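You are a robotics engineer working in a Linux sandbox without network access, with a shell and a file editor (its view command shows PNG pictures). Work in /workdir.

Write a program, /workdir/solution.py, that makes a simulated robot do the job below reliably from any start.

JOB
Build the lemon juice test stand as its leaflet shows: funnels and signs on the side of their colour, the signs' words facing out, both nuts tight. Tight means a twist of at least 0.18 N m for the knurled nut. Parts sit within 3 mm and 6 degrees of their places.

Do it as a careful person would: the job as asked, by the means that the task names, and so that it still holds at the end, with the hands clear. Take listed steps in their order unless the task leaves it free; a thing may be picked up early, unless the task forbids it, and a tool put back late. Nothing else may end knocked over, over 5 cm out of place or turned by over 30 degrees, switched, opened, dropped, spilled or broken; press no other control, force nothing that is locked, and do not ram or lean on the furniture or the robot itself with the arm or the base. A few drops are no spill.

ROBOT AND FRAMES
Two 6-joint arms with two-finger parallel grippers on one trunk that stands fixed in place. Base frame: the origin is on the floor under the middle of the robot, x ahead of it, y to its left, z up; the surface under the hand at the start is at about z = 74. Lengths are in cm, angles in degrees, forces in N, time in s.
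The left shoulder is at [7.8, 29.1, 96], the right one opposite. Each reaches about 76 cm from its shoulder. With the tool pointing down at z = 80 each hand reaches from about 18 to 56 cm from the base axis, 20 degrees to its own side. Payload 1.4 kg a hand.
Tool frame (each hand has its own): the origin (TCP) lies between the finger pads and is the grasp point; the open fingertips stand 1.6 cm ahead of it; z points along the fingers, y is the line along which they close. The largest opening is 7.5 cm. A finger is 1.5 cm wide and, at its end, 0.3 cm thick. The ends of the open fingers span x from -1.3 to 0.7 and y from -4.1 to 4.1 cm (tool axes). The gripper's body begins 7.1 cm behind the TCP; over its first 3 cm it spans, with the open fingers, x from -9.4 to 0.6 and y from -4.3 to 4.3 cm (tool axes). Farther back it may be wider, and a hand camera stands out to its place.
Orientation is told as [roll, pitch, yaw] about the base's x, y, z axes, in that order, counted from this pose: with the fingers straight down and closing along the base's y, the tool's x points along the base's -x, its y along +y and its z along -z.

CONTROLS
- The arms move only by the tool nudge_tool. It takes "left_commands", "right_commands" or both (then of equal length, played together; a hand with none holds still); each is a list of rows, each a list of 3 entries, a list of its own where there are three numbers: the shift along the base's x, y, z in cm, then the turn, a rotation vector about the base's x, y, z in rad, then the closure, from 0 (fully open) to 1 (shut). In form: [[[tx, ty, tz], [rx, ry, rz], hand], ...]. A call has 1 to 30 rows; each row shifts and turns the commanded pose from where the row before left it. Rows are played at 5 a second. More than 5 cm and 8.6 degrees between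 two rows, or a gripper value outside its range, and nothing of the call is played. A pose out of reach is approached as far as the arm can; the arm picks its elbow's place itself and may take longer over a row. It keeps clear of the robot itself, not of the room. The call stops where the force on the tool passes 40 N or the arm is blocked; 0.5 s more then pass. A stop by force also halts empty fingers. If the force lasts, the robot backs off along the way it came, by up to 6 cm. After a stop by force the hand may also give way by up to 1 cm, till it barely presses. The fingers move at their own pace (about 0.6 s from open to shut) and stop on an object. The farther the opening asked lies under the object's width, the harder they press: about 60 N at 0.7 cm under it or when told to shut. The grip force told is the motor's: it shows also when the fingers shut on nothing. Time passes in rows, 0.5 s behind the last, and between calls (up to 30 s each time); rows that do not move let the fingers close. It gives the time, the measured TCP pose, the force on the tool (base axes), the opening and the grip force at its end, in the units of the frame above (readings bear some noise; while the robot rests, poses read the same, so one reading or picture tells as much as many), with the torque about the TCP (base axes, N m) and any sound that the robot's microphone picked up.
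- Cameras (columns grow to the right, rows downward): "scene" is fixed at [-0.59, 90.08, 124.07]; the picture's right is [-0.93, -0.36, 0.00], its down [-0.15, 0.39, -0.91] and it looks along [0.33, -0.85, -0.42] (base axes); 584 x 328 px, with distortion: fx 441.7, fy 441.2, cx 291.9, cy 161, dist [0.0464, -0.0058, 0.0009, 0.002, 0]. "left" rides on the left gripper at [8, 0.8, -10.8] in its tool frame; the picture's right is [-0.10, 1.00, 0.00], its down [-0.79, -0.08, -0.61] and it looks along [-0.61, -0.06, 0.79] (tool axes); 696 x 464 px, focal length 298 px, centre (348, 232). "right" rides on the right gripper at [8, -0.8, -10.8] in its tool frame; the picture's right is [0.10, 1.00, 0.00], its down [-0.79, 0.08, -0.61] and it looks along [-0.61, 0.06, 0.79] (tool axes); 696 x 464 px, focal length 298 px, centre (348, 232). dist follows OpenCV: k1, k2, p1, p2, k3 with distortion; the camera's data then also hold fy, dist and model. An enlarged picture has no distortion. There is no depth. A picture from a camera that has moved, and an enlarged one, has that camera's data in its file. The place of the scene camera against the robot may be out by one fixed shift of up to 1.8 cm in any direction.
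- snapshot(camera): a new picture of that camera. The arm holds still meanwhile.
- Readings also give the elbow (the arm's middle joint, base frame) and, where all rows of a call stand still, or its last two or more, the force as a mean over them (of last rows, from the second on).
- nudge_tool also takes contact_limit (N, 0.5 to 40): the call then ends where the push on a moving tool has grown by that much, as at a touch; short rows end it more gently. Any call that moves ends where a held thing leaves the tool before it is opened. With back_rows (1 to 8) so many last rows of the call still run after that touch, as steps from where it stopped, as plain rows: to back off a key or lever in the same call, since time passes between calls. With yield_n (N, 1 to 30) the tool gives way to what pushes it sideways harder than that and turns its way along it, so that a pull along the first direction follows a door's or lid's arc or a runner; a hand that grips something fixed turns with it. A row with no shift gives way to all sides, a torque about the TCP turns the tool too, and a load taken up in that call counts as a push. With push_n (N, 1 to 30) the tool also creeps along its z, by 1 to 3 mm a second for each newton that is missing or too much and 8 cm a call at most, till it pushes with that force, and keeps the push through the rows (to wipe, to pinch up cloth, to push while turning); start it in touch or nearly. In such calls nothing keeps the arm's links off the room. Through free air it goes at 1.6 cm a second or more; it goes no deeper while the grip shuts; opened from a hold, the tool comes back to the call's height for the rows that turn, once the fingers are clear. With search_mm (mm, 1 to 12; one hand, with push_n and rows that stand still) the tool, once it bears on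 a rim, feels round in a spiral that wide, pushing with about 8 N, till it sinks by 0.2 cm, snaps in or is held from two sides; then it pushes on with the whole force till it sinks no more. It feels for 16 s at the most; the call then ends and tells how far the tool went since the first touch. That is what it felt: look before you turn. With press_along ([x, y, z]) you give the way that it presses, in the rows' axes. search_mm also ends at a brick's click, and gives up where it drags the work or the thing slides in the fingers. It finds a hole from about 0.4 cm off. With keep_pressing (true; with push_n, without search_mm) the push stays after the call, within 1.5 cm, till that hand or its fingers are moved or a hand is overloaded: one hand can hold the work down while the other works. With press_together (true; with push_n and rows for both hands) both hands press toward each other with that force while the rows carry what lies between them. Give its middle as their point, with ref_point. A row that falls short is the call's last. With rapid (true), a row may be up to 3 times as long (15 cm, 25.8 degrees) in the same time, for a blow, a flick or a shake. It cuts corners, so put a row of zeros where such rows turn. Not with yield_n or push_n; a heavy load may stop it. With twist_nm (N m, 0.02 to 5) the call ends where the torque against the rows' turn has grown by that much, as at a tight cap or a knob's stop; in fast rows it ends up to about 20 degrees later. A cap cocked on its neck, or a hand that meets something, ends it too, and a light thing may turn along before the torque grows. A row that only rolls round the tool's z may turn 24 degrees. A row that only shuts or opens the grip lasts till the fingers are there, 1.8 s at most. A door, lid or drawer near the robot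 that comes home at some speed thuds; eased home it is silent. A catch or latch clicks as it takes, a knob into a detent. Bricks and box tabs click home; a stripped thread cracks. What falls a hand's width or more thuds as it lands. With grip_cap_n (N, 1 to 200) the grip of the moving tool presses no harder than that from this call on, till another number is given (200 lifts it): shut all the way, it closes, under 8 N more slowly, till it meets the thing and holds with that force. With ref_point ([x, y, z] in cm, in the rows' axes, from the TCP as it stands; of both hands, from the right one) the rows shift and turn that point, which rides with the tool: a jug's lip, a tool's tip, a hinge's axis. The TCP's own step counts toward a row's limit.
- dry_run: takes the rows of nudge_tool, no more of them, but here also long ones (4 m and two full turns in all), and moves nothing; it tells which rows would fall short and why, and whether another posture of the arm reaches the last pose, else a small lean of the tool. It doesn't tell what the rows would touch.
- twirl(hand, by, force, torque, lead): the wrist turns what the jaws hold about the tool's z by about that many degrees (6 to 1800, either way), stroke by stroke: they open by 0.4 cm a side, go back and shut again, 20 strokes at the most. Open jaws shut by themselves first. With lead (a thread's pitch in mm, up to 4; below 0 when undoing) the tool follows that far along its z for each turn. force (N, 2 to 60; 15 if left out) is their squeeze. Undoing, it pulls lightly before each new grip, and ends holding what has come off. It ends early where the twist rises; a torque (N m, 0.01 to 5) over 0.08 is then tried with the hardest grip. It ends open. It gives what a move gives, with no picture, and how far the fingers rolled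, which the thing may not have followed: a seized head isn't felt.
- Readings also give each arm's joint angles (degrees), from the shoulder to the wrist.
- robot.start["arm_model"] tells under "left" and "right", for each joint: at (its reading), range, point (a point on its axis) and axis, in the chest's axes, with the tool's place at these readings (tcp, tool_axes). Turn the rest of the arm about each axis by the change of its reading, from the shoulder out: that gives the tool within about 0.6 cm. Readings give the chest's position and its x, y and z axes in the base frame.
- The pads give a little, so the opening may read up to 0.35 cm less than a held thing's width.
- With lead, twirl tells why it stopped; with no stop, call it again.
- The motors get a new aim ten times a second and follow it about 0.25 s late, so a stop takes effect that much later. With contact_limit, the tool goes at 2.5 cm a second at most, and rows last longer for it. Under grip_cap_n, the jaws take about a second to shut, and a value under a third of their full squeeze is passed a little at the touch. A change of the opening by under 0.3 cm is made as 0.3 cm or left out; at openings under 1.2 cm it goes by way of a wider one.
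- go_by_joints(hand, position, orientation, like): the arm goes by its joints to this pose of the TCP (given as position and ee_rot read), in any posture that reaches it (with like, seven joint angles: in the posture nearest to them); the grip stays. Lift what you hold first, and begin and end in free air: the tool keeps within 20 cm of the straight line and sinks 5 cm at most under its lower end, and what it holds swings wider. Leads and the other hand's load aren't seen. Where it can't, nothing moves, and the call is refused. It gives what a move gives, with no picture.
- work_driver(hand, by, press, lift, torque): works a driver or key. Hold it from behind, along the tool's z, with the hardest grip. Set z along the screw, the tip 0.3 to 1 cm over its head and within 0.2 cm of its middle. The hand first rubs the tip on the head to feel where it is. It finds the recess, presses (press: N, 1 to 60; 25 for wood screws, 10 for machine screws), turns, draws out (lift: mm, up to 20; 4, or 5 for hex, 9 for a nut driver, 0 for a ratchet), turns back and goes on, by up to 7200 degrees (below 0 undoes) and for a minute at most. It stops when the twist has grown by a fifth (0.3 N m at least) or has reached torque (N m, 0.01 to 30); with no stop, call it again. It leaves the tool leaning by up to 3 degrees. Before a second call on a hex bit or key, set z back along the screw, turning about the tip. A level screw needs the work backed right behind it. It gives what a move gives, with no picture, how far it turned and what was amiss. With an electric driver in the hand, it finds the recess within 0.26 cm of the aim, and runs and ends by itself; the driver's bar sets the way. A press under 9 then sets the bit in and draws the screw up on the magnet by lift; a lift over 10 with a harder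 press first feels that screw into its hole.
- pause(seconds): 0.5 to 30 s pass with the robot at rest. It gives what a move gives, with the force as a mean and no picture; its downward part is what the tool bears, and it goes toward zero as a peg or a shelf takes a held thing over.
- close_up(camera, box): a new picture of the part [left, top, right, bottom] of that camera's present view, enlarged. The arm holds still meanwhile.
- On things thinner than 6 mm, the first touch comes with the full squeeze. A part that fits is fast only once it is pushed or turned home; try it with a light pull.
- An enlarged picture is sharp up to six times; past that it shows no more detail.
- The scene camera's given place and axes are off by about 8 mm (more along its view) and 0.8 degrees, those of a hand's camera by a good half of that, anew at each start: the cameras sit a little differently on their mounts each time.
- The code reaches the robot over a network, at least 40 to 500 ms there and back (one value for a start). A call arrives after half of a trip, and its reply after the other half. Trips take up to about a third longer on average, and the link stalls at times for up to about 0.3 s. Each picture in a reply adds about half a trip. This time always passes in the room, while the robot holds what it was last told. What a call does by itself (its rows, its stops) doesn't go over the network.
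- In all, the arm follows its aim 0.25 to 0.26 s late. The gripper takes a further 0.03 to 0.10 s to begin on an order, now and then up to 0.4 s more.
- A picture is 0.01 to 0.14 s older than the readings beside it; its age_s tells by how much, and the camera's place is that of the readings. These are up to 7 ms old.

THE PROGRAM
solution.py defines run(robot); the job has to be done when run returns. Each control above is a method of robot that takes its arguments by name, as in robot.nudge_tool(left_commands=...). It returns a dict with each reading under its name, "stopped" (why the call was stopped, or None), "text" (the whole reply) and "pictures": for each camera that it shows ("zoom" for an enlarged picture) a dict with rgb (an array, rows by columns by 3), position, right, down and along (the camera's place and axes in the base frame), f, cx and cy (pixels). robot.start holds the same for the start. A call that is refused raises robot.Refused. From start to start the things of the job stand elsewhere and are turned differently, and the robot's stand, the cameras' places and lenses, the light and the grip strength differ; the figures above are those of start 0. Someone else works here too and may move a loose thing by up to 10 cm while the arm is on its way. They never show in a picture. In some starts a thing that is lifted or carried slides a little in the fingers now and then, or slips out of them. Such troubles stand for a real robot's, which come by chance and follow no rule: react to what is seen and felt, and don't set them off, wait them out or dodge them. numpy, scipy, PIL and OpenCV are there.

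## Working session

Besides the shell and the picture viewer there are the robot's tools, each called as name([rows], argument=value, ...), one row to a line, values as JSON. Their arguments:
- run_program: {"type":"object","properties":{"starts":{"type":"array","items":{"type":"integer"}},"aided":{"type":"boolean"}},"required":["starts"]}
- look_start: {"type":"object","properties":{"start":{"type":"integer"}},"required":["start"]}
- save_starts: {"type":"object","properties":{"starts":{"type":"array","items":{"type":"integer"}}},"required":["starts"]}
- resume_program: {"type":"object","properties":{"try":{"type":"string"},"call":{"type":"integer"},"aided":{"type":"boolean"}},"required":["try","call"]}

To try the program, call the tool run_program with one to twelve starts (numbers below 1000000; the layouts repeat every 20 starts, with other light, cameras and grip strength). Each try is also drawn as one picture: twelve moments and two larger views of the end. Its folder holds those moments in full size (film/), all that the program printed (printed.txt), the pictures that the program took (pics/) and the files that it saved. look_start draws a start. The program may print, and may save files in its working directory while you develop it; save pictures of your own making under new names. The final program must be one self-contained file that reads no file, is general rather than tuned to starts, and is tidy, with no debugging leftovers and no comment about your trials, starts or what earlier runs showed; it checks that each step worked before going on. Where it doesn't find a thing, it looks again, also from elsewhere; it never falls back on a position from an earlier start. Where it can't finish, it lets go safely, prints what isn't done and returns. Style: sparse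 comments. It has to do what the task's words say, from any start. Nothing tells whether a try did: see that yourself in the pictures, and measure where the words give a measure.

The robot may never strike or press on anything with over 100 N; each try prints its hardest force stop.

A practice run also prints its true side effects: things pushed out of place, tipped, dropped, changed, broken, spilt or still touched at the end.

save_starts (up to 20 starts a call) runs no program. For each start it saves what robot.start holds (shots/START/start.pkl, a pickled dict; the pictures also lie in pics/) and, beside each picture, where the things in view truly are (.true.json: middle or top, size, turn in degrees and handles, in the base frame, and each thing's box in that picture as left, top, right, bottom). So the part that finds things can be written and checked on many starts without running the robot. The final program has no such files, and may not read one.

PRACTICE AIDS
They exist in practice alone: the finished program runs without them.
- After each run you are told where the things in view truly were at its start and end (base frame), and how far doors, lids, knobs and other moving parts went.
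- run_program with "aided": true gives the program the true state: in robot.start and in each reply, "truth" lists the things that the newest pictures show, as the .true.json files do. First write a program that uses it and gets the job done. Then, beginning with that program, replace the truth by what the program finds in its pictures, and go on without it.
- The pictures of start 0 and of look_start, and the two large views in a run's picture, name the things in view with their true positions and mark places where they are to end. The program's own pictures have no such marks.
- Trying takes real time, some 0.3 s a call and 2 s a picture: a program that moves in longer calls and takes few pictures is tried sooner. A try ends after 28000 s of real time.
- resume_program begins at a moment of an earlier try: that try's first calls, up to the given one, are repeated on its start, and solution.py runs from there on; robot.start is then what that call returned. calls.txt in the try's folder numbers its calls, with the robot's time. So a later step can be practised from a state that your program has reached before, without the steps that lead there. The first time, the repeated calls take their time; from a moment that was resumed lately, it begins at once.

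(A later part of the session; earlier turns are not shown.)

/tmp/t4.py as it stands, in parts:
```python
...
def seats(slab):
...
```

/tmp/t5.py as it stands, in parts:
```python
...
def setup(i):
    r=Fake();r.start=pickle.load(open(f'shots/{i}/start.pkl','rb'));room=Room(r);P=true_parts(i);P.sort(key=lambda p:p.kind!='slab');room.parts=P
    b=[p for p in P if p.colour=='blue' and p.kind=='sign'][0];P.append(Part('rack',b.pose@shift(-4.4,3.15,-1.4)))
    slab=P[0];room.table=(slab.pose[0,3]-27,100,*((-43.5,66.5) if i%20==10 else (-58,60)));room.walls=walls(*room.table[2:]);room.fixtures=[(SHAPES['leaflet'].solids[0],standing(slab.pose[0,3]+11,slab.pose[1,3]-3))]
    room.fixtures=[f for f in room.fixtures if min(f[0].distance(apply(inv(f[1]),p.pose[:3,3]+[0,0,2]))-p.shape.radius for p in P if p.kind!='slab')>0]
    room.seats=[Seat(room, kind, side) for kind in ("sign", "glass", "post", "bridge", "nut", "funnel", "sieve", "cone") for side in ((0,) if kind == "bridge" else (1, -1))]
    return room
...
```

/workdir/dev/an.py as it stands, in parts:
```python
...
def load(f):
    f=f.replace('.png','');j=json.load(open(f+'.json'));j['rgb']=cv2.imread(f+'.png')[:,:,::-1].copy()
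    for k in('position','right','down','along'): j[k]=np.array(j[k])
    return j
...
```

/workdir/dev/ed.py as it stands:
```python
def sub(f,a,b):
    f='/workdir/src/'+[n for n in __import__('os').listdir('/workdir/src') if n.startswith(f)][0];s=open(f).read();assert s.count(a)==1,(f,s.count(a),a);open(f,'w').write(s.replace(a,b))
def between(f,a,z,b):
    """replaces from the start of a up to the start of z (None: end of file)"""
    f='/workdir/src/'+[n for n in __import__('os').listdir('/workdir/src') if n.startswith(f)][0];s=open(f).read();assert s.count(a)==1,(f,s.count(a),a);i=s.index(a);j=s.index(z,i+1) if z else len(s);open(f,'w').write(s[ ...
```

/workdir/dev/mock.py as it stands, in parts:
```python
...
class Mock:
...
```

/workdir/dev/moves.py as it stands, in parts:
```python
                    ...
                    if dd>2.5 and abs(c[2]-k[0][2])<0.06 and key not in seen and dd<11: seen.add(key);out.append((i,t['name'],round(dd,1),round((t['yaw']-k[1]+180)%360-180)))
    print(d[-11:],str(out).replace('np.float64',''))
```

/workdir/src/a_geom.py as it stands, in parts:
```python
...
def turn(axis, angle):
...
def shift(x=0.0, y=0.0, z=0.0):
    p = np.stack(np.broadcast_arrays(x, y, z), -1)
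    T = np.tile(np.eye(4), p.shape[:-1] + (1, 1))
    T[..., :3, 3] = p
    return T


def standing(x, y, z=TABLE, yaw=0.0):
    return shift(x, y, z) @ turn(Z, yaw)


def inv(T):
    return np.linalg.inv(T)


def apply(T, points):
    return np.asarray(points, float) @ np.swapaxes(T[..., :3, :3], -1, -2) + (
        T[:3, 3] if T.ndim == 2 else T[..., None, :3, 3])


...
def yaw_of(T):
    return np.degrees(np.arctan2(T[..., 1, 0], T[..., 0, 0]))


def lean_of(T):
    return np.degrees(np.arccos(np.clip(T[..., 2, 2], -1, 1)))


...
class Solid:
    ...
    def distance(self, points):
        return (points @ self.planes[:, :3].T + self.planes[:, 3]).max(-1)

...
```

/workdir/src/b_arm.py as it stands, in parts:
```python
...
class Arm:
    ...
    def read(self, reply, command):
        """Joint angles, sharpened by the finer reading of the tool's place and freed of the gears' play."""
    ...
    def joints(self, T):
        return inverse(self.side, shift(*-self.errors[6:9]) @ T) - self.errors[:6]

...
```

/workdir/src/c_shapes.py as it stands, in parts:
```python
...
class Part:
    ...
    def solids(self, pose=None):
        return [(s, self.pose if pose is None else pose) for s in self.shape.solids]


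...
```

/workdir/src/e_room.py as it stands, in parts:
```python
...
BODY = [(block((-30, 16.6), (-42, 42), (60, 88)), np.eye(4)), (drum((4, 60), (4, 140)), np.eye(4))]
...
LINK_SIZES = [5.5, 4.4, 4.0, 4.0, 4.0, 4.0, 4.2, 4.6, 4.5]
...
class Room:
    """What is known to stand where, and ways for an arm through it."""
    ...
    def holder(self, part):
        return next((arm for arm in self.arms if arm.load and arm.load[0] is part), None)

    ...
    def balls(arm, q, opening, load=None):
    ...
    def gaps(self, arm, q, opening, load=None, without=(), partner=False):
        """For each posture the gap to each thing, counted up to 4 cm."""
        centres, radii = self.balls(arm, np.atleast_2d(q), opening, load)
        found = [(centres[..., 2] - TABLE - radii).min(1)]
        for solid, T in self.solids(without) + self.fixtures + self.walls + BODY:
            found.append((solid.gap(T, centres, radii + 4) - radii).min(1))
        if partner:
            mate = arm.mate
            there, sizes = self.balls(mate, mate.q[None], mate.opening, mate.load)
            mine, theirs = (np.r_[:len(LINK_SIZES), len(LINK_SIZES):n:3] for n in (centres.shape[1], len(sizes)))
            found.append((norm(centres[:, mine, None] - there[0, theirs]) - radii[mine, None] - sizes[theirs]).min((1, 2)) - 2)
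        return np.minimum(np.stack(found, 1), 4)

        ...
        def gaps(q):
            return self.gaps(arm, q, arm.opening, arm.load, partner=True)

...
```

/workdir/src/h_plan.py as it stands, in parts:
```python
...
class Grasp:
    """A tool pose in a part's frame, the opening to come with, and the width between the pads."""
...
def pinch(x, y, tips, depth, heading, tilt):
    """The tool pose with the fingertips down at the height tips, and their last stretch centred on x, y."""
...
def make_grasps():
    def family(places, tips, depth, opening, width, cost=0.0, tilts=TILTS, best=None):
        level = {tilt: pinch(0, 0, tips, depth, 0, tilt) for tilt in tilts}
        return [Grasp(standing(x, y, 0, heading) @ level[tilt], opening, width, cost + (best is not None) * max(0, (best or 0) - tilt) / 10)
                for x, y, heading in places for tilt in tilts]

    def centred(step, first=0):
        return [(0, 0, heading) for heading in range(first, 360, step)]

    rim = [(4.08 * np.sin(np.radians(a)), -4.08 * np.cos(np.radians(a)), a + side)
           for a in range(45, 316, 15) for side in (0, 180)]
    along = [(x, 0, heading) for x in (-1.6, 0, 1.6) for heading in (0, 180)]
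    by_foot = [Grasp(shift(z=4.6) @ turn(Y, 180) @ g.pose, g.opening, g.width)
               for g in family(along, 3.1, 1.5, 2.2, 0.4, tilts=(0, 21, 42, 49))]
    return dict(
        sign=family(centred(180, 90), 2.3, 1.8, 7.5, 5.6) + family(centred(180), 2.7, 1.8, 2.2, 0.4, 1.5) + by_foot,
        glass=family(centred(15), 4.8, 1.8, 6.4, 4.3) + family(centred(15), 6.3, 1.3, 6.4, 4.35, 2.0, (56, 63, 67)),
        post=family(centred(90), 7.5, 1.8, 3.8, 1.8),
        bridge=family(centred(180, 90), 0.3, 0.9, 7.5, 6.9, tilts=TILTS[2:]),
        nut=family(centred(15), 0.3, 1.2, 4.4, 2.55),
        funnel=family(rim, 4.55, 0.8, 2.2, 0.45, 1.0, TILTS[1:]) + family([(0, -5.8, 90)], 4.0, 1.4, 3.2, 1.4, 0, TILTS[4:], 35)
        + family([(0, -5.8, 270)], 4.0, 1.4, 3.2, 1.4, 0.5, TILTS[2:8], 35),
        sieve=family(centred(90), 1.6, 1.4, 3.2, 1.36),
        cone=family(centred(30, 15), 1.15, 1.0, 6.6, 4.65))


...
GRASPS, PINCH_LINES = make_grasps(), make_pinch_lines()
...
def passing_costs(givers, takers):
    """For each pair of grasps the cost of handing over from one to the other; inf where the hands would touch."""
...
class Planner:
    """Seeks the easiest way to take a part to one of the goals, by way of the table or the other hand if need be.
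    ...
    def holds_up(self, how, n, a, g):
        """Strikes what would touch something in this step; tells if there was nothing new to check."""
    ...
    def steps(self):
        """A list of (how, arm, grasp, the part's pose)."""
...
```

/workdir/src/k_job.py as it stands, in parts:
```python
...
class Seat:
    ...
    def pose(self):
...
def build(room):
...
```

```bash
cd /workdir && python3 - <<'EOF'
exec(open('/workdir/dev/ed.py').read())
sub('e_','''            mine, theirs = (np.r_[:len(LINK_SIZES), len(LINK_SIZES):n:3] for n in (centres.shape[1], len(sizes)))
''','''            mine, theirs = (np.flatnonzero((r > 1.6) | (np.arange(len(r)) % 3 == 0)) for r in (radii, sizes))
''')
EOF
cat /tmp/t5.py | head -30; export OMP_NUM_THREADS=1 OPENBLAS_NUM_THREADS=1
(timeout 550 python3 dev/mock.py 0 6 14 1 2 3 4 5 7 8 > /tmp/m1.txt 2>&1 &) ; timeout 550 python3 dev/mock.py 9 10 11 12 13 15 16 17 18 19 > /tmp/m2.txt 2>&1; sleep 5; grep -h -E "layout|TROUBLE|Error|Trouble" /tmp/m1.txt /tmp/m2.txt
```

```text
exec(open('/workdir/dev/lab.py').read())
say=lambda *a:None
def setup(i):
    r=Fake();r.start=pickle.load(open(f'shots/{i}/start.pkl','rb'));room=Room(r);P=true_parts(i);P.sort(key=lambda p:p.kind!='slab');room.parts=P
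    b=[p for p in P if p.colour=='blue' and p.kind=='sign'][0];P.append(Part('rack',b.pose@shift(-4.4,3.15,-1.4)))
    slab=P[0];room.table=(slab.pose[0,3]-27,100,*((-43.5,66.5) if i%20==10 else (-58,60)));room.walls=walls(*room.table[2:]);room.fixtures=[(SHAPES['leaflet'].solids[0],standing(slab.pose[0,3]+11,slab.pose[1,3]-3))]
    room.fixtures=[f for f in room.fixtures if min(f[0].distance(apply(inv(f[1]),p.pose[:3,3]+[0,0,2]))-p.shape.radius for p in P if p.kind!='slab')>0]
    room.seats=[Seat(room, kind, side) for kind in ("sign", "glass", "post", "bridge", "nut", "funnel", "sieve", "cone") for side in ((0,) if kind == "bridge" else (1, -1))]
    return room
if __name__=='__main__':
  for i in map(int,sys.argv[1:]):
    room=setup(i);out=[]
    for seat in room.seats:
        t=time.time();T=seat.pose();p=min([p for p in room.parts if (p.kind,p.colour)==(seat.kind,seat.colour) and not p.done],key=lambda p:norm(p.pose[:2,3]-T[:2,3]))
        try:
            P=Planner(room,p,turned(T,p.shape.period));pl=P.steps()
            if len(pl)>2 or P.total>4.5: out.append(f'{p.name}{seat.side} {P.total:.1f} {time.time()-t:.0f}s '+' '.join(f'{h[0]}{a.name[0].upper()}{180-lean_of(g.pose):.0f}/{leeway(a.joints(P_@g.pose)):.0f}' for h,a,g,P_ in pl))
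        except Trouble as e: out.append(f'!!! {e}')
        p.pose=T;p.done=True;seat.part=p
    print(i,'\n    '.join(out),flush=True)
    TROUBLE no free way for the arm
    raise Trouble(f"no grasp gets the {part.name} to its place")
Trouble: no grasp gets the cone to its place
layout 0 sim 1059 calls 672 cpu 34
    TROUBLE no free way for the arm
    TROUBLE no free way for the arm
    TROUBLE no free way for the arm
    TROUBLE no free way for the arm
    TROUBLE no free way for the arm
    TROUBLE no free way for the arm
    TROUBLE no free way for the arm
    TROUBLE no free way for the arm
    TROUBLE no free way for the arm
    TROUBLE no free way for the arm
    TROUBLE no free way for the arm
    TROUBLE no free way for the arm
    TROUBLE no free way for the arm
    TROUBLE no free way for the arm
    TROUBLE no free way for the arm
    TROUBLE no free way for the arm
    TROUBLE no free way for the arm
    TROUBLE no free way for the arm
    TROUBLE no free way for the arm
    TROUBLE no free way for the arm
    raise Trouble(f"the {part.name} could not be put in its place")
Trouble: the post could not be put in its place
layout 6 sim 303 calls 215 cpu 85
    TROUBLE no free way for the arm
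    TROUBLE no free way for the arm
    TROUBLE no free way for the arm
    TROUBLE no free way for the arm
layout 14 sim 1237 calls 758 cpu 30
layout 1 sim 1336 calls 797 cpu 19
layout 2 sim 1210 calls 772 cpu 15
layout 3 sim 1292 calls 904 cpu 66
layout 4 sim 1072 calls 724 cpu 7
layout 5 sim 1301 calls 899 cpu 59
layout 7 sim 1160 calls 793 cpu 33
layout 8 sim 1151 calls 773 cpu 28
    TROUBLE no free way for the arm
    TROUBLE no free way for the arm
    TROUBLE no free way for the arm
    TROUBLE no free way for the arm
    TROUBLE no free way for the arm
    TROUBLE no free way for the arm
    TROUBLE no free way for the arm
    TROUBLE no free way for the arm
layout 9 sim 1218 calls 853 cpu 69
    TROUBLE no free way for the arm
    TROUBLE no free way for the arm
    TROUBLE no free way for the arm
    TROUBLE no free way for the arm
    TROUBLE no free way for the arm
    TROUBLE no free way for the arm
    TROUBLE no free way for the arm
    TROUBLE no free way for the arm
    TROUBLE no free way for the arm
    TROUBLE no free way for the arm
    TROUBLE no free way for the arm
    TROUBLE no free way for the arm
    TROUBLE no free way for the arm
    TROUBLE no free way for the arm
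    TROUBLE no free way for the arm
    TROUBLE no free way for the arm
    TROUBLE no free way for the arm
layout 10 sim 1305 calls 879 cpu 77
layout 11 sim 1238 calls 852 cpu 95
layout 12 sim 1194 calls 777 cpu 18
    raise Trouble(f"no grasp gets the {part.name} to its place")
Trouble: no grasp gets the blue sign to its place
layout 13 sim 49 calls 43 cpu 14
layout 15 sim 1291 calls 889 cpu 61
layout 16 sim 1171 calls 786 cpu 19
layout 17 sim 1166 calls 789 cpu 17
layout 18 sim 1253 calls 782 cpu 15
layout 19 sim 1278 calls 874 cpu 86
```

```bash
cd /workdir && cat /tmp/m1.txt /tmp/m2.txt | grep -B1 -E "TROUBLE" | grep -v "^--" | cut -c1-230 | awk '!/TROUBLE/' | head -60; grep -B8 "layout 0 " /tmp/m1.txt | cut -c1-200; grep -B12 "layout 13 " /tmp/m2.txt | cut -c1-200
```

```text
348.2000000000004 240 post [('pick', 'left', 14, [52. , 36.6])), ('seat', 'left', 14, [47.37, 16.08]))]
285.39999999999975 199 post [('pick', 'right', 7, [25.02,  0.57])), ('seat', 'right', 7, [ 47.21, -17.14]))]
285.39999999999975 199 post [('pick', 'right', 21, [25.02,  0.57])), ('seat', 'right', 21, [ 47.21, -17.14]))]
285.39999999999975 199 post [('pick', 'right', 7, [25.02,  0.57])), ('seat', 'right', 7, [ 47.21, -17.14]))]
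285.39999999999975 199 post [('pick', 'right', 0, [25.02,  0.57])), ('seat', 'right', 0, [ 47.21, -17.14]))]
285.39999999999975 199 post [('pick', 'right', 21, [25.02,  0.57])), ('seat', 'right', 21, [ 47.21, -17.14]))]
285.39999999999975 199 post [('pick', 'right', 14, [25.02,  0.57])), ('seat', 'right', 14, [ 47.21, -17.14]))]
285.39999999999975 199 post [('pick', 'right', 15, [25.02,  0.57])), ('seat', 'right', 15, [ 47.21, -17.14]))]
285.39999999999975 199 post [('pick', 'right', 15, [25.02,  0.57])), ('seat', 'right', 15, [ 47.21, -17.14]))]
285.39999999999975 199 post [('pick', 'right', 30, [25.02,  0.57])), ('seat', 'right', 30, [ 47.21, -17.14]))]
285.39999999999975 199 post [('pick', 'right', 35, [25.02,  0.57])), ('seat', 'right', 35, [ 47.21, -17.14]))]
285.39999999999975 199 post [('pick', 'right', 7, [25.02,  0.57])), ('seat', 'right', 7, [ 47.21, -17.14]))]
285.39999999999975 199 post [('pick', 'right', 21, [25.02,  0.57])), ('seat', 'right', 21, [ 47.21, -17.14]))]
285.39999999999975 199 post [('pick', 'right', 7, [25.02,  0.57])), ('seat', 'right', 7, [ 47.21, -17.14]))]
285.39999999999975 199 post [('pick', 'right', 0, [25.02,  0.57])), ('seat', 'right', 0, [ 47.21, -17.14]))]
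285.39999999999975 199 post [('pick', 'right', 21, [25.02,  0.57])), ('seat', 'right', 21, [ 47.21, -17.14]))]
285.39999999999975 199 post [('pick', 'right', 14, [25.02,  0.57])), ('seat', 'right', 14, [ 47.21, -17.14]))]
285.39999999999975 199 post [('pick', 'right', 49, [25.02,  0.57])), ('seat', 'right', 49, [ 47.21, -17.14]))]
285.39999999999975 199 post [('pick', 'right', 15, [25.02,  0.57])), ('seat', 'right', 15, [ 47.21, -17.14]))]
285.39999999999975 199 post [('pick', 'right', 15, [25.02,  0.57])), ('seat', 'right', 15, [ 47.21, -17.14]))]
303.2999999999998 215 post [('pick', 'right', 7, [24.96,  0.54])), ('seat', 'right', 7, [ 47.21, -17.14]))]
378.7 289 nut [('table', 'left', 7, [29.5,  0.5])), ('pick', 'right', 0, [29.5,  0.5])), ('seat', 'right', 0, [ 42.28, -14.92]))]
1045.8000000000025 658 cone [('pick', 'right', 28, [54.2, -5.6])), ('seat', 'right', 28, [42.41, -7.62]))]
1045.8000000000025 658 cone [('pick', 'right', 42, [54.2, -5.6])), ('seat', 'right', 42, [42.41, -7.62]))]
1045.8000000000025 658 cone [('pick', 'right', 28, [54.2, -5.6])), ('seat', 'right', 28, [42.41, -7.62]))]
272.49999999999983 190 post [('pick', 'right', 35, [32.49,  8.07])), ('seat', 'right', 35, [57.94, -3.89]))]
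272.49999999999983 190 post [('pick', 'right', 35, [32.49,  8.07])), ('seat', 'right', 35, [57.94, -3.89]))]
272.49999999999983 190 post [('pick', 'right', 35, [32.49,  8.07])), ('seat', 'right', 35, [57.94, -3.89]))]
272.49999999999983 190 post [('pick', 'right', 35, [32.49,  8.07])), ('seat', 'right', 35, [57.94, -3.89]))]
289.59999999999985 206 post [('pick', 'right', 35, [31.01,  0.57])), ('seat', 'right', 35, [57.94, -3.89]))]
289.59999999999985 206 post [('pick', 'right', 35, [31.01,  0.57])), ('seat', 'right', 35, [57.94, -3.89]))]
289.59999999999985 206 post [('pick', 'right', 7, [31.01,  0.57])), ('table', 'right', 7, [ 41.5, -40. ])), ('pick', 'right', 35, [ 41.5, -40. ])), ('seat', 'right', 35, [57.94, -3.89]))]
289.59999999999985 206 post [('pick', 'right', 0, [31.01,  0.57])), ('table', 'right', 0, [ 41.5, -40. ])), ('pick', 'right', 35, [ 41.5, -40. ])), ('seat', 'right', 35, [57.94, -3.89]))]
245.69999999999976 144 glass [('seat', 'left', 49, [55.85,  7.32]))]
245.69999999999976 144 glass [('seat', 'left', 49, [55.85,  7.32]))]
245.69999999999976 144 glass [('seat', 'left', 49, [55.85,  7.32]))]
245.69999999999976 144 glass [('seat', 'left', 49, [55.85,  7.32]))]
245.69999999999976 144 glass [('seat', 'left', 49, [55.85,  7.32]))]
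245.69999999999976 144 glass [('seat', 'left', 49, [55.85,  7.32]))]
245.69999999999976 144 glass [('seat', 'left', 49, [55.85,  7.32]))]
245.69999999999976 144 glass [('seat', 'left', 49, [55.85,  7.32]))]
245.69999999999976 144 glass [('seat', 'left', 49, [55.85,  7.32]))]
245.69999999999976 144 glass [('seat', 'left', 49, [55.85,  7.32]))]
245.69999999999976 144 glass [('seat', 'left', 49, [55.85,  7.32]))]
245.69999999999976 144 glass [('seat', 'left', 49, [55.85,  7.32]))]
245.69999999999976 144 glass [('seat', 'left', 49, [55.85,  7.32]))]
245.69999999999976 144 glass [('seat', 'left', 49, [55.85,  7.32]))]
245.69999999999976 144 glass [('seat', 'left', 49, [55.85,  7.32]))]
245.69999999999976 144 glass [('seat', 'left', 49, [55.85,  7.32]))]
245.69999999999976 144 glass [('table', 'left', 49, [44.9, 25.5])), ('pick', 'left', 28, [44.9, 25.5])), ('seat', 'left', 28, [55.85,  7.32]))]
    ~~^^^^^^^^^^^
  File "/workdir/src/k_job.py", line 145, in fill
    make_way(room, part, goals)
    ~~~~~~~~^^^^^^^^^^^^^^^^^^^
  File "/workdir/src/k_job.py", line 124, in make_way
    raise Trouble(f"no grasp gets the {part.name} to its place")
Trouble: no grasp gets the cone to its place

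layout 0 sim 1059 calls 672 cpu 34
    fill(room, seat)
    ~~~~^^^^^^^^^^^^
  File "/workdir/dev/mock.py", line 43, in fill
    _f(room,seat);p=seat.part;y=yaw_of(seat.pose());p.pose=standing(*seat.pose()[:3,3],y+(round((yaw_of(p.pose)-y)/p.shape.period)*p.shape.period if p.shape.period else 0))
    ~~^^^^^^^^^^^
  File "/workdir/src/k_job.py", line 145, in fill
    make_way(room, part, goals)
    ~~~~~~~~^^^^^^^^^^^^^^^^^^^
  File "/workdir/src/k_job.py", line 124, in make_way
    raise Trouble(f"no grasp gets the {part.name} to its place")
Trouble: no grasp gets the blue sign to its place

layout 13 sim 49 calls 43 cpu 14
```

```bash
cd /workdir && cat > /tmp/p1.py <<'EOF'
exec(open('/tmp/t5.py').read().split("if __name__")[0])
room=setup(13)
for seat in room.seats[:2]:
    T=seat.pose();p=[p for p in room.parts if (p.kind,p.colour)==(seat.kind,seat.colour)][0]
    P=Planner(room,p,[T]);print(p.name,p.pose[:3,3],yaw_of(p.pose),T[:3,3],yaw_of(T))
    c0=P.cost.copy()
    for n in (0,1):
        for a in (0,1):
            P.holds_up('x',n,a,0)
            for g in np.flatnonzero(np.isfinite(c0[n,a])):
                G=P.grasps[g];arm=room.arms[a]
                q=np.array([arm.joints(shift(z=l)@P.poses[n]@G.pose@shift(z=-b)) for l,b in [(0,0)]+P.moves])
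                C,R=room.balls(arm,q,G.opening);gg=room.gaps(arm,q,G.opening,without=[p])
                k=np.unravel_index(gg.argmin(),gg.shape);S=room.solids([p])+room.fixtures+room.walls+BODY
                b=(S[k[1]-1][0].distance(apply(inv(S[k[1]-1][1]),C[k[0]]))-R).argmin() if k[1] else (C[k[0],:,2]-R).argmin()
                print(n,arm.name,g,round(180-lean_of(G.pose)),round(c0[n,a,g],1),round(P.cost[n,a,g],1),gg.min().round(2),k,b)
    try: print([(h,a.name,P.grasps.index(g)) for h,a,g,_ in P.steps()])
    except Trouble as e: print(e)
    p.pose=T;p.done=True;seat.part=p
EOF
python3 /tmp/p1.py 2>&1 | sed 's/np.int64//g' | tail -70
```

```text
red sign [60.1 34.  75.4] -93.0 [67.14 14.27 75.2 ] 94.0
0 left 5 21 0.6 inf 0.46 ((0), (24)) 53
0 left 6 28 0.5 4.5 1.01 ((0), (5)) 31
0 left 7 35 0.7 4.7 1.13 ((0), (5)) 31
0 left 8 42 0.8 4.8 1.32 ((0), (5)) 33
0 left 9 49 1.1 5.1 1.13 ((0), (5)) 33
0 left 10 56 1.4 5.4 1.01 ((0), (5)) 33
0 left 11 63 1.7 inf 0.28 ((0), (27)) 64
1 left 20 42 1.3 1.3 2.13 ((0), (1)) 9
1 left 21 49 1.3 1.3 1.87 ((0), (5)) 48
1 left 22 56 1.5 1.5 1.25 ((0), (6)) 71
1 left 23 63 1.9 inf 0.56 ((0), (0)) 71
[('pick', 'left', 8), ('air', 'right', 56), ('air', 'left', 20), ('seat', 'left', 20)]
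blue sign [59.7 25.2 75.4] -93.0 [68.64 -7.28 75.2 ] 94.0
0 left 5 21 0.5 inf 0.47 ((0), (22)) 54
0 left 6 28 0.5 0.5 1.24 ((0), (22)) 54
0 left 7 35 0.6 inf 0.7 ((0), (26)) 71
0 left 8 42 0.8 inf 0.47 ((0), (26)) 71
0 left 9 49 1.1 inf -0.4 ((2), (26)) 71
0 left 10 56 1.4 inf -0.29 ((2), (26)) 71
0 left 11 63 1.7 inf -0.19 ((2), (26)) 71
1 right 21 49 2.3 2.3 2.13 ((0), (1)) 9
1 right 22 56 1.6 1.6 2.13 ((0), (1)) 9
1 right 23 63 1.9 inf 0.56 ((0), (0)) 71
[('pick', 'left', 6), ('air', 'right', 51), ('air', 'left', 71), ('air', 'right', 22), ('seat', 'right', 22)]
```

```bash
cd /workdir && python3 dev/mock.py 13 2>&1 | cut -c1-250 | head -20; sed -n '/bridge/,$p' runs/044_start74/say.txt | grep -v "^    see\|trim" | tail -30 | cut -c1-250
```

```text
0 0 red sign [('pick', 'left', 42, [60.1, 34. ])), ('air', 'right', 180, [30.24, -2.01])), ('air', 'left', 42, [36.14, -2.13])), ('seat', 'left', 42, [67.14, 14.27]))]
8.2 3 red sign [('pick', 'left', 42, [60.1, 34. ])), ('seat', 'left', 42, [67.14, 14.27]))]
18.599999999999998 14 red sign [('seat', 'left', 42, [67.14, 14.27]))]
46.20000000000002 41 blue sign [('pick', 'left', 28, [59.7, 25.2])), ('air', 'right', 131, [37.66, -2.05])), ('air', 'left', 131, [29.94,  0.07])), ('air', 'right', 56, [36.03,  1.71])), ('seat', 'right', 56, [68.64, -7.28]))]
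s the {self.part.name} to its place")
NoWay: no grasp gets the blue sign to its place

During handling of the above exception, another exception occurred:

Traceback (most recent call last):
  File "/workdir/dev/mock.py", line 53, in <module>
    try: build(room)
         ~~~~~^^^^^^
  File "/workdir/src/k_job.py", line 161, in build
    fill(room, seat)
    ~~~~^^^^^^^^^^^^
  File "/workdir/dev/mock.py", line 43, in fill
    _f(room,seat);p=seat.part;y=yaw_of(seat.pose());p.pose=standing(*seat.pose()[:3,3],y+(round((yaw_of(p.pose)-y)/p.shape.period)*p.shape.period if p.shape.period else 0))
    ~~^^^^^^^^^^^
  File "/workdir/src/k_job.py", line 145, in fill
    TRUE [('square post', [42.8, 10.1, 81.6], -90.0, 0), ('square post', [42.3, -14.9, 81.6], 179.0, 0), ('post holder', [48.4, 26.9, 75.2], -99.0, 0)]
CK 373 post-1 670.1 503 60
Traceback (most recent call last):
  File "solution.py", line 2343, in fill
    if step_on(room, part, goals, seat):
       ~~~~~~~^^^^^^^^^^^^^^^^^^^^^^^^^
  File "solution.py", line 2278, in step_on
    steps = Planner(room, part, goals).steps()
  File "solution.py", line 1633, in steps
    raise NoWay(f"no grasp gets the {self.part.name} to its place")
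<run_path>.NoWay: no grasp gets the bridge to its place

During handling of the above exception, another exception occurred:

Traceback (most recent call last):
  File "solution.py", line 2396, in run
    build(room)
    ~~~~~^^^^^^
  File "solution.py", line 2362, in build
    fill(room, seat)
    ~~~~^^^^^^^^^^^^
  File "solution.py", line 2346, in fill
    make_way(room, part, goals)
    ~~~~~~~~^^^^^^^^^^^^^^^^^^^
  File "solution.py", line 2325, in make_way
    raise Trouble(f"no grasp gets the {part.name} to its place")
<run_path>.Trouble: no grasp gets the bridge to its place
```

```bash
cd /workdir && cat > /tmp/p2.py <<'EOF'
exec(open('/tmp/t5.py').read().split("if __name__")[0])
G=GRASPS['sign'];M=passing_costs(G,G)
for i,g in enumerate(G):
    ok=np.flatnonzero(np.isfinite(M[i]))
    print(i,g.width,g.pose[:3,3].round(1),round(180-lean_of(g.pose)),round(yaw_of(g.pose)),{int(k):round(0.7/(M[i,k]-5-G[i].pose[:3,2]@G[k].pose[:3,2]),2) for k in ok} if len(ok)<12 else len(ok))
EOF
python3 /tmp/p2.py | sed 's/np.float64//g' | cut -c1-220
```

```text
0 5.6 [-0.  -0.7  4. ] 30 -90 24
1 5.6 [-0.  -0.6  4. ] 15 -90 24
2 5.6 [0.  0.  3.9] 0 -90 24
3 5.6 [-0.  -0.5  4. ] 7 -90 24
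4 5.6 [-0.  -0.5  4. ] 14 -90 24
5 5.6 [-0.  -0.5  4. ] 21 -90 24
6 5.6 [-0.  -0.5  4. ] 28 -90 24
7 5.6 [-0.  -0.5  4. ] 35 -90 24
8 5.6 [-0.  -0.5  3.9] 42 -90 24
9 5.6 [-0.  -0.5  3.8] 49 -90 24
10 5.6 [-0.  -0.5  3.7] 56 -90 24
11 5.6 [-0.  -0.4  3.6] 63 -90 24
12 5.6 [0.  0.7 4. ] 30 90 24
13 5.6 [0.  0.6 4. ] 15 90 24
14 5.6 [0.  0.  3.9] 0 90 24
15 5.6 [0.  0.5 4. ] 7 90 24
16 5.6 [0.  0.5 4. ] 14 90 24
17 5.6 [0.  0.5 4. ] 21 90 24
18 5.6 [0.  0.5 4. ] 28 90 24
19 5.6 [0.  0.5 4. ] 35 90 24
20 5.6 [0.  0.5 3.9] 42 90 24
21 5.6 [0.  0.5 3.8] 49 90 24
22 5.6 [0.  0.5 3.7] 56 90 24
23 5.6 [0.  0.4 3.6] 63 90 24
24 0.4 [-0.7  0.   4.4] 30 180 24
25 0.4 [-0.6  0.   4.4] 15 180 24
26 0.4 [0.  0.  4.3] 0 180 24
27 0.4 [-0.5  0.   4.4] 7 180 24
28 0.4 [-0.5  0.   4.4] 14 180 24
29 0.4 [-0.5  0.   4.4] 21 180 24
30 0.4 [-0.5  0.   4.4] 28 180 24
31 0.4 [-0.5  0.   4.4] 35 180 24
32 0.4 [-0.5  0.   4.3] 42 180 24
33 0.4 [-0.5  0.   4.2] 49 180 23
34 0.4 [-0.5  0.   4.1] 56 180 20
35 0.4 [-0.4  0.   4. ] 63 180 18
36 0.4 [ 0.7 -0.   4.4] 30 0 24
37 0.4 [ 0.6 -0.   4.4] 15 0 24
38 0.4 [0.  0.  4.3] 0 0 24
39 0.4 [ 0.5 -0.   4.4] 7 0 24
40 0.4 [ 0.5 -0.   4.4] 14 0 24
41 0.4 [ 0.5 -0.   4.4] 21 0 24
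42 0.4 [ 0.5 -0.   4.4] 28 0 24
43 0.4 [ 0.5 -0.   4.4] 35 0 24
44 0.4 [ 0.5 -0.   4.3] 42 0 24
45 0.4 [ 0.5 -0.   4.2] 49 0 23
46 0.4 [ 0.5 -0.   4.1] 56 0 20
47 0.4 [ 0.4 -0.   4. ] 63 0 18
48 0.4 [ 1.6  0.  -0.1] 180 0 48
49 0.4 [ 2.1  0.  -0.2] 159 0 48
50 0.4 [ 2.2  0.  -0.1] 138 0 47
51 0.4 [ 2.2  0.  -0. ] 131 0 47
52 0.4 [ 1.6  0.  -0.1] 180 -180 48
53 0.4 [ 1.1 -0.  -0.2] 159 -180 48
54 0.4 [ 1.  -0.  -0.1] 138 -180 47
55 0.4 [ 1. -0. -0.] 131 -180 46
56 0.4 [ 0.   0.  -0.1] 180 0 48
57 0.4 [ 0.5  0.  -0.2] 159 0 48
58 0.4 [ 0.6  0.  -0.1] 138 0 46
59 0.4 [ 0.6  0.  -0. ] 131 0 45
60 0.4 [ 0.   0.  -0.1] 180 -180 48
61 0.4 [-0.5 -0.  -0.2] 159 -180 48
62 0.4 [-0.6 -0.  -0.1] 138 -180 46
63 0.4 [-0.6 -0.  -0. ] 131 -180 45
64 0.4 [-1.6  0.  -0.1] 180 0 48
65 0.4 [-1.1  0.  -0.2] 159 0 48
66 0.4 [-1.   0.  -0.1] 138 0 47
67 0.4 [-1.  0. -0.] 131 0 46
68 0.4 [-1.6  0.  -0.1] 180 -180 48
69 0.4 [-2.1 -0.  -0.2] 159 -180 48
70 0.4 [-2.2 -0.  -0.1] 138 -180 47
71 0.4 [-2.2 -0.  -0. ] 131 -180 47
```

```bash
cd /workdir && cat > /tmp/p3.py <<'EOF'
exec(open('/tmp/t5.py').read().split("if __name__")[0])
def fam(places,tips,depth,opening,width,tilts):
    return [Grasp(standing(x,y,0,h)@pinch(0,0,tips,depth,0,t),opening,width) for x,y,h in places for t in tilts]
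if len(sys.argv)>2:
    T=eval(sys.argv[2]);X_=eval(sys.argv[3])
    GRASPS['sign']=GRASPS['sign'][:48]+[Grasp(shift(z=4.6)@turn(Y,180)@g.pose,g.opening,g.width) for g in fam([(x,0,h) for x in X_ for h in (0,180)],3.1,1.5,2.2,0.4,T)]
for i in eval(sys.argv[1]):
  for flip in (0,180):
    room=setup(i)
    for seat in room.seats[:2]:
        T=seat.pose();p=[p for p in room.parts if (p.kind,p.colour)==(seat.kind,seat.colour)][0];p.pose=p.pose@turn(Z,flip);t=time.time()
        P=Planner(room,p,[T])
        try: s=P.steps();print(i,flip,p.name,round(P.total,1),[(h,a.name[0],P.grasps.index(g)) for h,a,g,_ in s],sum(m is None for m in P.meetings.values()),round(time.time()-t))
        except Trouble as e: print(i,flip,e,len(P.meetings),round(time.time()-t))
        p.pose=T;p.done=True;seat.part=p
EOF
export OMP_NUM_THREADS=1 OPENBLAS_NUM_THREADS=1; (python3 /tmp/p3.py "[13,11,8,3,5]" > /tmp/o1.txt &); python3 /tmp/p3.py "[13,11,8,3,5]" "(-42,0,21,42,49,63)" "(-1.6,0,1.6)"; echo; cat /tmp/o1.txt
```

```text
13 0 red sign 15.8 [('pick', 'l', 8), ('air', 'r', 61), ('air', 'l', 20), ('seat', 'l', 20)] 22 3
13 0 blue sign 18.1 [('pick', 'l', 6), ('air', 'r', 52), ('air', 'l', 82), ('air', 'r', 22), ('seat', 'r', 22)] 2 3
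13 180 red sign 6.1 [('pick', 'l', 20), ('seat', 'l', 20)] 0 0
13 180 blue sign 18.2 [('pick', 'l', 18), ('air', 'r', 81), ('air', 'l', 53), ('air', 'r', 22), ('seat', 'r', 22)] 2 3
11 0 red sign 11.4 [('pick', 'l', 8), ('air', 'r', 61), ('air', 'l', 20), ('seat', 'l', 20)] 20 4
11 0 blue sign 17.8 [('pick', 'l', 6), ('air', 'r', 52), ('air', 'l', 82), ('air', 'r', 21), ('seat', 'r', 21)] 21 4
11 180 red sign 1.8 [('pick', 'l', 20), ('seat', 'l', 20)] 0 0
11 180 blue sign 17.1 [('pick', 'l', 18), ('air', 'r', 82), ('air', 'l', 52), ('air', 'r', 18), ('seat', 'r', 18)] 0 3
8 0 red sign 10.1 [('pick', 'l', 7), ('air', 'r', 68), ('air', 'l', 16), ('seat', 'l', 16)] 5 3
8 0 blue sign 12.2 [('pick', 'l', 8), ('air', 'r', 61), ('air', 'l', 21), ('seat', 'l', 21)] 22 4
8 180 red sign 1.0 [('pick', 'l', 18), ('seat', 'l', 18)] 0 0
8 180 blue sign 2.8 [('pick', 'l', 21), ('seat', 'l', 21)] 0 0
3 0 red sign 16.7 [('pick', 'l', 6), ('air', 'r', 52), ('air', 'l', 82), ('air', 'r', 5), ('seat', 'r', 5)] 2 3
3 0 blue sign 1.3 [('pick', 'l', 6), ('seat', 'l', 6)] 0 0
3 180 red sign 17.6 [('pick', 'l', 18), ('air', 'r', 82), ('air', 'l', 52), ('air', 'r', 9), ('seat', 'r', 9)] 25 3
3 180 blue sign 10.7 [('pick', 'l', 18), ('air', 'r', 69), ('air', 'l', 4), ('seat', 'l', 4)] 10 3
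5 0 red sign 16.8 [('pick', 'l', 6), ('air', 'r', 52), ('air', 'l', 82), ('air', 'r', 5), ('seat', 'r', 5)] 2 3
5 0 blue sign 1.3 [('pick', 'l', 6), ('seat', 'l', 6)] 0 0
5 180 red sign 17.8 [('pick', 'l', 18), ('air', 'r', 82), ('air', 'l', 52), ('air', 'r', 9), ('seat', 'r', 9)] 17 3
5 180 blue sign 10.7 [('pick', 'l', 18), ('air', 'r', 69), ('air', 'l', 4), ('seat', 'l', 4)] 13 3

13 0 red sign 15.8 [('pick', 'l', 8), ('air', 'r', 56), ('air', 'l', 20), ('seat', 'l', 20)] 22 2
13 0 blue sign 18.1 [('pick', 'l', 6), ('air', 'r', 51), ('air', 'l', 71), ('air', 'r', 22), ('seat', 'r', 22)] 2 2
13 180 red sign 6.1 [('pick', 'l', 20), ('seat', 'l', 20)] 0 0
13 180 no grasp gets the blue sign to its place 8 2
11 0 red sign 11.4 [('pick', 'l', 8), ('air', 'r', 56), ('air', 'l', 20), ('seat', 'l', 20)] 20 3
11 0 blue sign 17.8 [('pick', 'l', 6), ('air', 'r', 51), ('air', 'l', 71), ('air', 'r', 21), ('seat', 'r', 21)] 7 3
11 180 red sign 1.8 [('pick', 'l', 20), ('seat', 'l', 20)] 0 0
11 180 blue sign 17.1 [('pick', 'l', 18), ('air', 'r', 71), ('air', 'l', 51), ('air', 'r', 18), ('seat', 'r', 18)] 0 2
8 0 red sign 10.1 [('pick', 'l', 7), ('air', 'r', 61), ('air', 'l', 16), ('seat', 'l', 16)] 5 2
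8 0 blue sign 12.2 [('pick', 'l', 8), ('air', 'r', 56), ('air', 'l', 21), ('seat', 'l', 21)] 22 3
8 180 red sign 1.0 [('pick', 'l', 18), ('seat', 'l', 18)] 0 0
8 180 blue sign 2.8 [('pick', 'l', 21), ('seat', 'l', 21)] 0 0
3 0 red sign 16.7 [('pick', 'l', 6), ('air', 'r', 51), ('air', 'l', 71), ('air', 'r', 5), ('seat', 'r', 5)] 2 3
3 0 blue sign 1.3 [('pick', 'l', 6), ('seat', 'l', 6)] 0 0
3 180 red sign 17.6 [('pick', 'l', 18), ('air', 'r', 71), ('air', 'l', 51), ('air', 'r', 9), ('seat', 'r', 9)] 9 3
3 180 blue sign 10.7 [('pick', 'l', 18), ('air', 'r', 62), ('air', 'l', 4), ('seat', 'l', 4)] 10 2
5 0 red sign 16.8 [('pick', 'l', 6), ('air', 'r', 51), ('air', 'l', 71), ('air', 'r', 5), ('seat', 'r', 5)] 2 2
5 0 blue sign 1.3 [('pick', 'l', 6), ('seat', 'l', 6)] 0 0
5 180 red sign 17.8 [('pick', 'l', 18), ('air', 'r', 71), ('air', 'l', 51), ('air', 'r', 9), ('seat', 'r', 9)] 6 2
5 180 blue sign 10.7 [('pick', 'l', 18), ('air', 'r', 62), ('air', 'l', 4), ('seat', 'l', 4)] 13 2
```

```bash
cd /workdir && python3 - <<'EOF'
exec(open('/workdir/dev/ed.py').read())
sub('h_','tilts=(0, 21, 42, 49))','tilts=(0, 21, 42, 49, 63))')
EOF
cat > /tmp/p4.py <<'EOF'
import sys
exec(open('/workdir/dev/mock.py').read().split("if __name__=='__main__':\n  for i in [int")[0])
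_r=Room.route;CASES=[]
def route(room,arm,goal):
    try: return _r(room,arm,goal)
    except NoWay:
        A=[(a.q.copy(),a.opening,a.load and (room.parts.index(a.load[0]),a.load[1])) for a in room.arms]
        CASES.append((LAY,room.arms.index(arm),goal,A,[p.pose for p in room.parts],room.fixtures[len(FIX):] and [(s.corners,T) for s,T in room.fixtures[len(FIX):]]))
        if sum(c[0]==LAY for c in CASES)>4: raise KeyboardInterrupt
        raise
Room.route=route
for LAY in map(int,sys.argv[2:]):
    room=setup(LAY);room.robot=m=Mock(room.robot.start);FIX=room.fixtures
    for a in room.arms: a.robot=m;a.wood=np.zeros(3)
    try: build(room)
    except BaseException as e: print(repr(e))
pickle.dump(CASES,open(sys.argv[1],'wb'))
EOF
cat > /tmp/p5.py <<'EOF'
exec(open('/tmp/t5.py').read().split("if __name__")[0])
for f in sys.argv[1:]:
  for LAY,k,goal,A,P,F in pickle.load(open(f,'rb')):
    room=setup(LAY)
    for p,T in zip(room.parts,P): p.pose=T
    for a,(q,o,l) in zip(room.arms,A): a.q=a.command=q;a.opening=o;a.load=l and (room.parts[l[0]],l[1])
    arm=room.arms[k];names=['table']+[p.name for p in room.parts if not room.holder(p) for s in p.solids()]+['fix']*len(room.fixtures)+['wall']*2+['body']*4+['mate']
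    g=room.gaps(arm,np.array([arm.q,goal]),arm.opening,arm.load,partner=True);t=time.time()
    try: r=room.route(arm,goal).round().tolist()
    except NoWay: r='NONE'
    print(LAY,arm.name,arm.q.round(),goal.round(),[[(names[j],round(float(x[j]),1)) for j in np.argsort(x)[:3] if x[j]<4] for x in g],r,round(time.time()-t,1))
EOF
export OMP_NUM_THREADS=1 OPENBLAS_NUM_THREADS=1; (python3 /tmp/p4.py /tmp/c1.pkl 6 14 0 >/dev/null &) ; python3 /tmp/p4.py /tmp/c2.pkl 9 10 > /dev/null; sleep 25; python3 /tmp/p5.py /tmp/c1.pkl /tmp/c2.pkl
```

```text
Traceback (most recent call last):
  File "/tmp/p5.py", line 3, in <module>
    for LAY,k,goal,A,P,F in pickle.load(open(f,'rb')):
                                        ~~~~^^^^^^^^
FileNotFoundError: [Errno 2] No such file or directory: '/tmp/c1.pkl'
```

```bash
cd /workdir && sleep 20; ls /tmp/c?.pkl; python3 /tmp/p5.py /tmp/c1.pkl /tmp/c2.pkl
```

```text
/tmp/c1.pkl
/tmp/c2.pkl
6 left [-58.  16. 112.  38.  -3. -14.] [16. -5. 92. 80.  0. 16.] [[('post', 1.8), ('post', 2.1), ('body', 3.2)], [('slab', 4.0), ('blue funnel', 4.0), ('blue funnel', 4.0)]] NONE 3.9
6 left [-58.  16. 112.  38.  -3. -14.] [16. -5. 92. 80.  0. 16.] [[('post', 1.8), ('post', 2.1), ('body', 3.2)], [('slab', 4.0), ('blue funnel', 4.0), ('blue funnel', 4.0)]] NONE 3.8
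6 left [-58.  16. 112.  38.  -3. -14.] [16. -5. 92. 80.  0. 16.] [[('post', 1.8), ('post', 2.1), ('body', 3.2)], [('slab', 4.0), ('blue funnel', 4.0), ('blue funnel', 4.0)]] NONE 4.1
6 left [-58.  16. 112.  38.  -3. -14.] [16. -5. 92. 80.  0. 16.] [[('post', 1.8), ('post', 2.1), ('body', 3.2)], [('slab', 4.0), ('blue funnel', 4.0), ('blue funnel', 4.0)]] NONE 3.9
6 left [-58.  16. 112.  38.  -3. -14.] [16. -5. 92. 80.  0. 16.] [[('post', 1.8), ('post', 2.1), ('body', 3.2)], [('slab', 4.0), ('blue funnel', 4.0), ('blue funnel', 4.0)]] NONE 4.0
14 left [-17.  15. 137.  21.  -0.  -2.] [-51.  37. 101.  35.  -1.  -6.] [[('body', 1.3), ('table', 2.5), ('blue funnel', 4.0)], [('bridge', 1.7), ('table', 2.5), ('blue funnel', 4.0)]] NONE 3.7
14 right [45. 44. 46. 76. 15. 44.] [ 22.  54.  67.  40. -21. -47.] [[('slab', 4.0), ('blue funnel', 4.0), ('blue funnel', 4.0)], [('sieve', 1.5), ('red funnel', 1.6), ('bridge', 1.7)]] NONE 1.5
14 right [45. 44. 46. 76. 15. 44.] [ 17.  47.  86.  20. -33. -47.] [[('slab', 4.0), ('blue funnel', 4.0), ('blue funnel', 4.0)], [('bridge', 1.1), ('red funnel', 1.2), ('sieve', 1.2)]] NONE 1.5
14 right [45. 44. 46. 76. 15. 44.] [ 22.  54.  67.  40. -21. -47.] [[('slab', 4.0), ('blue funnel', 4.0), ('blue funnel', 4.0)], [('sieve', 1.5), ('red funnel', 1.6), ('bridge', 1.7)]] NONE 1.5
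0 left [-51.  45.  68.  45. -17. -36.] [ 8. 39. 75. 52. -1. -3.] [[('post', 1.8), ('post', 2.4), ('slab', 4.0)], [('post', 1.8), ('post', 2.4), ('slab', 4.0)]] NONE 4.6
9 left [-40.  15. 114.  38.  -2. -10.] [16. -5. 92. 80.  0. 16.] [[('post', 1.8), ('post', 2.0), ('slab', 4.0)], [('slab', 4.0), ('blue funnel', 4.0), ('blue funnel', 4.0)]] NONE 3.8
9 left [-40.  15. 114.  38.  -2. -10.] [16. -5. 92. 80.  0. 16.] [[('post', 1.8), ('post', 2.0), ('slab', 4.0)], [('slab', 4.0), ('blue funnel', 4.0), ('blue funnel', 4.0)]] NONE 3.7
9 left [-40.  15. 114.  38.  -2. -10.] [16. -5. 92. 80.  0. 16.] [[('post', 1.8), ('post', 2.0), ('slab', 4.0)], [('slab', 4.0), ('blue funnel', 4.0), ('blue funnel', 4.0)]] NONE 3.9
9 left [-40.  15. 114.  38.  -2. -10.] [16. -5. 92. 80.  0. 16.] [[('post', 1.8), ('post', 2.0), ('slab', 4.0)], [('slab', 4.0), ('blue funnel', 4.0), ('blue funnel', 4.0)]] NONE 3.8
9 left [-49.  30.  92.  52.  -2. -19.] [16. -5. 92. 80.  0. 16.] [[('post', 1.8), ('post', 1.9), ('slab', 4.0)], [('slab', 4.0), ('blue funnel', 4.0), ('blue funnel', 4.0)]] NONE 4.0
10 left [16. 55. 70. 12. 25. 24.] [-25.  38. 100.  -6.  -3.  -3.] [[('post', 1.2), ('post', 1.9), ('table', 2.5)], [('slab', 1.4), ('red sign', 3.1), ('table', 3.6)]] NONE 2.3
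10 left [16. 55. 70. 12. 25. 24.] [-22.  38.  99.  -5.  11.   9.] [[('post', 1.2), ('post', 1.9), ('table', 2.5)], [('slab', 1.4), ('red sign', 3.1), ('table', 3.6)]] NONE 2.3
10 left [16. 55. 70. 12. 25. 24.] [-29.  39.  97.  -3. -17. -15.] [[('post', 1.2), ('post', 1.9), ('table', 2.5)], [('slab', 1.4), ('red sign', 3.1), ('table', 3.6)]] NONE 2.1
10 left [16. 55. 70. 12. 25. 24.] [-19.  40.  94.   2.  24.  22.] [[('post', 1.2), ('post', 1.9), ('table', 2.5)], [('slab', 1.4), ('red sign', 3.1), ('table', 3.6)]] NONE 2.2
10 left [16. 55. 70. 12. 25. 24.] [-31.  42.  91.   7. -29. -29.] [[('post', 1.2), ('post', 1.9), ('table', 2.5)], [('slab', 1.4), ('red sign', 3.1), ('table', 3.6)]] NONE 2.1
```

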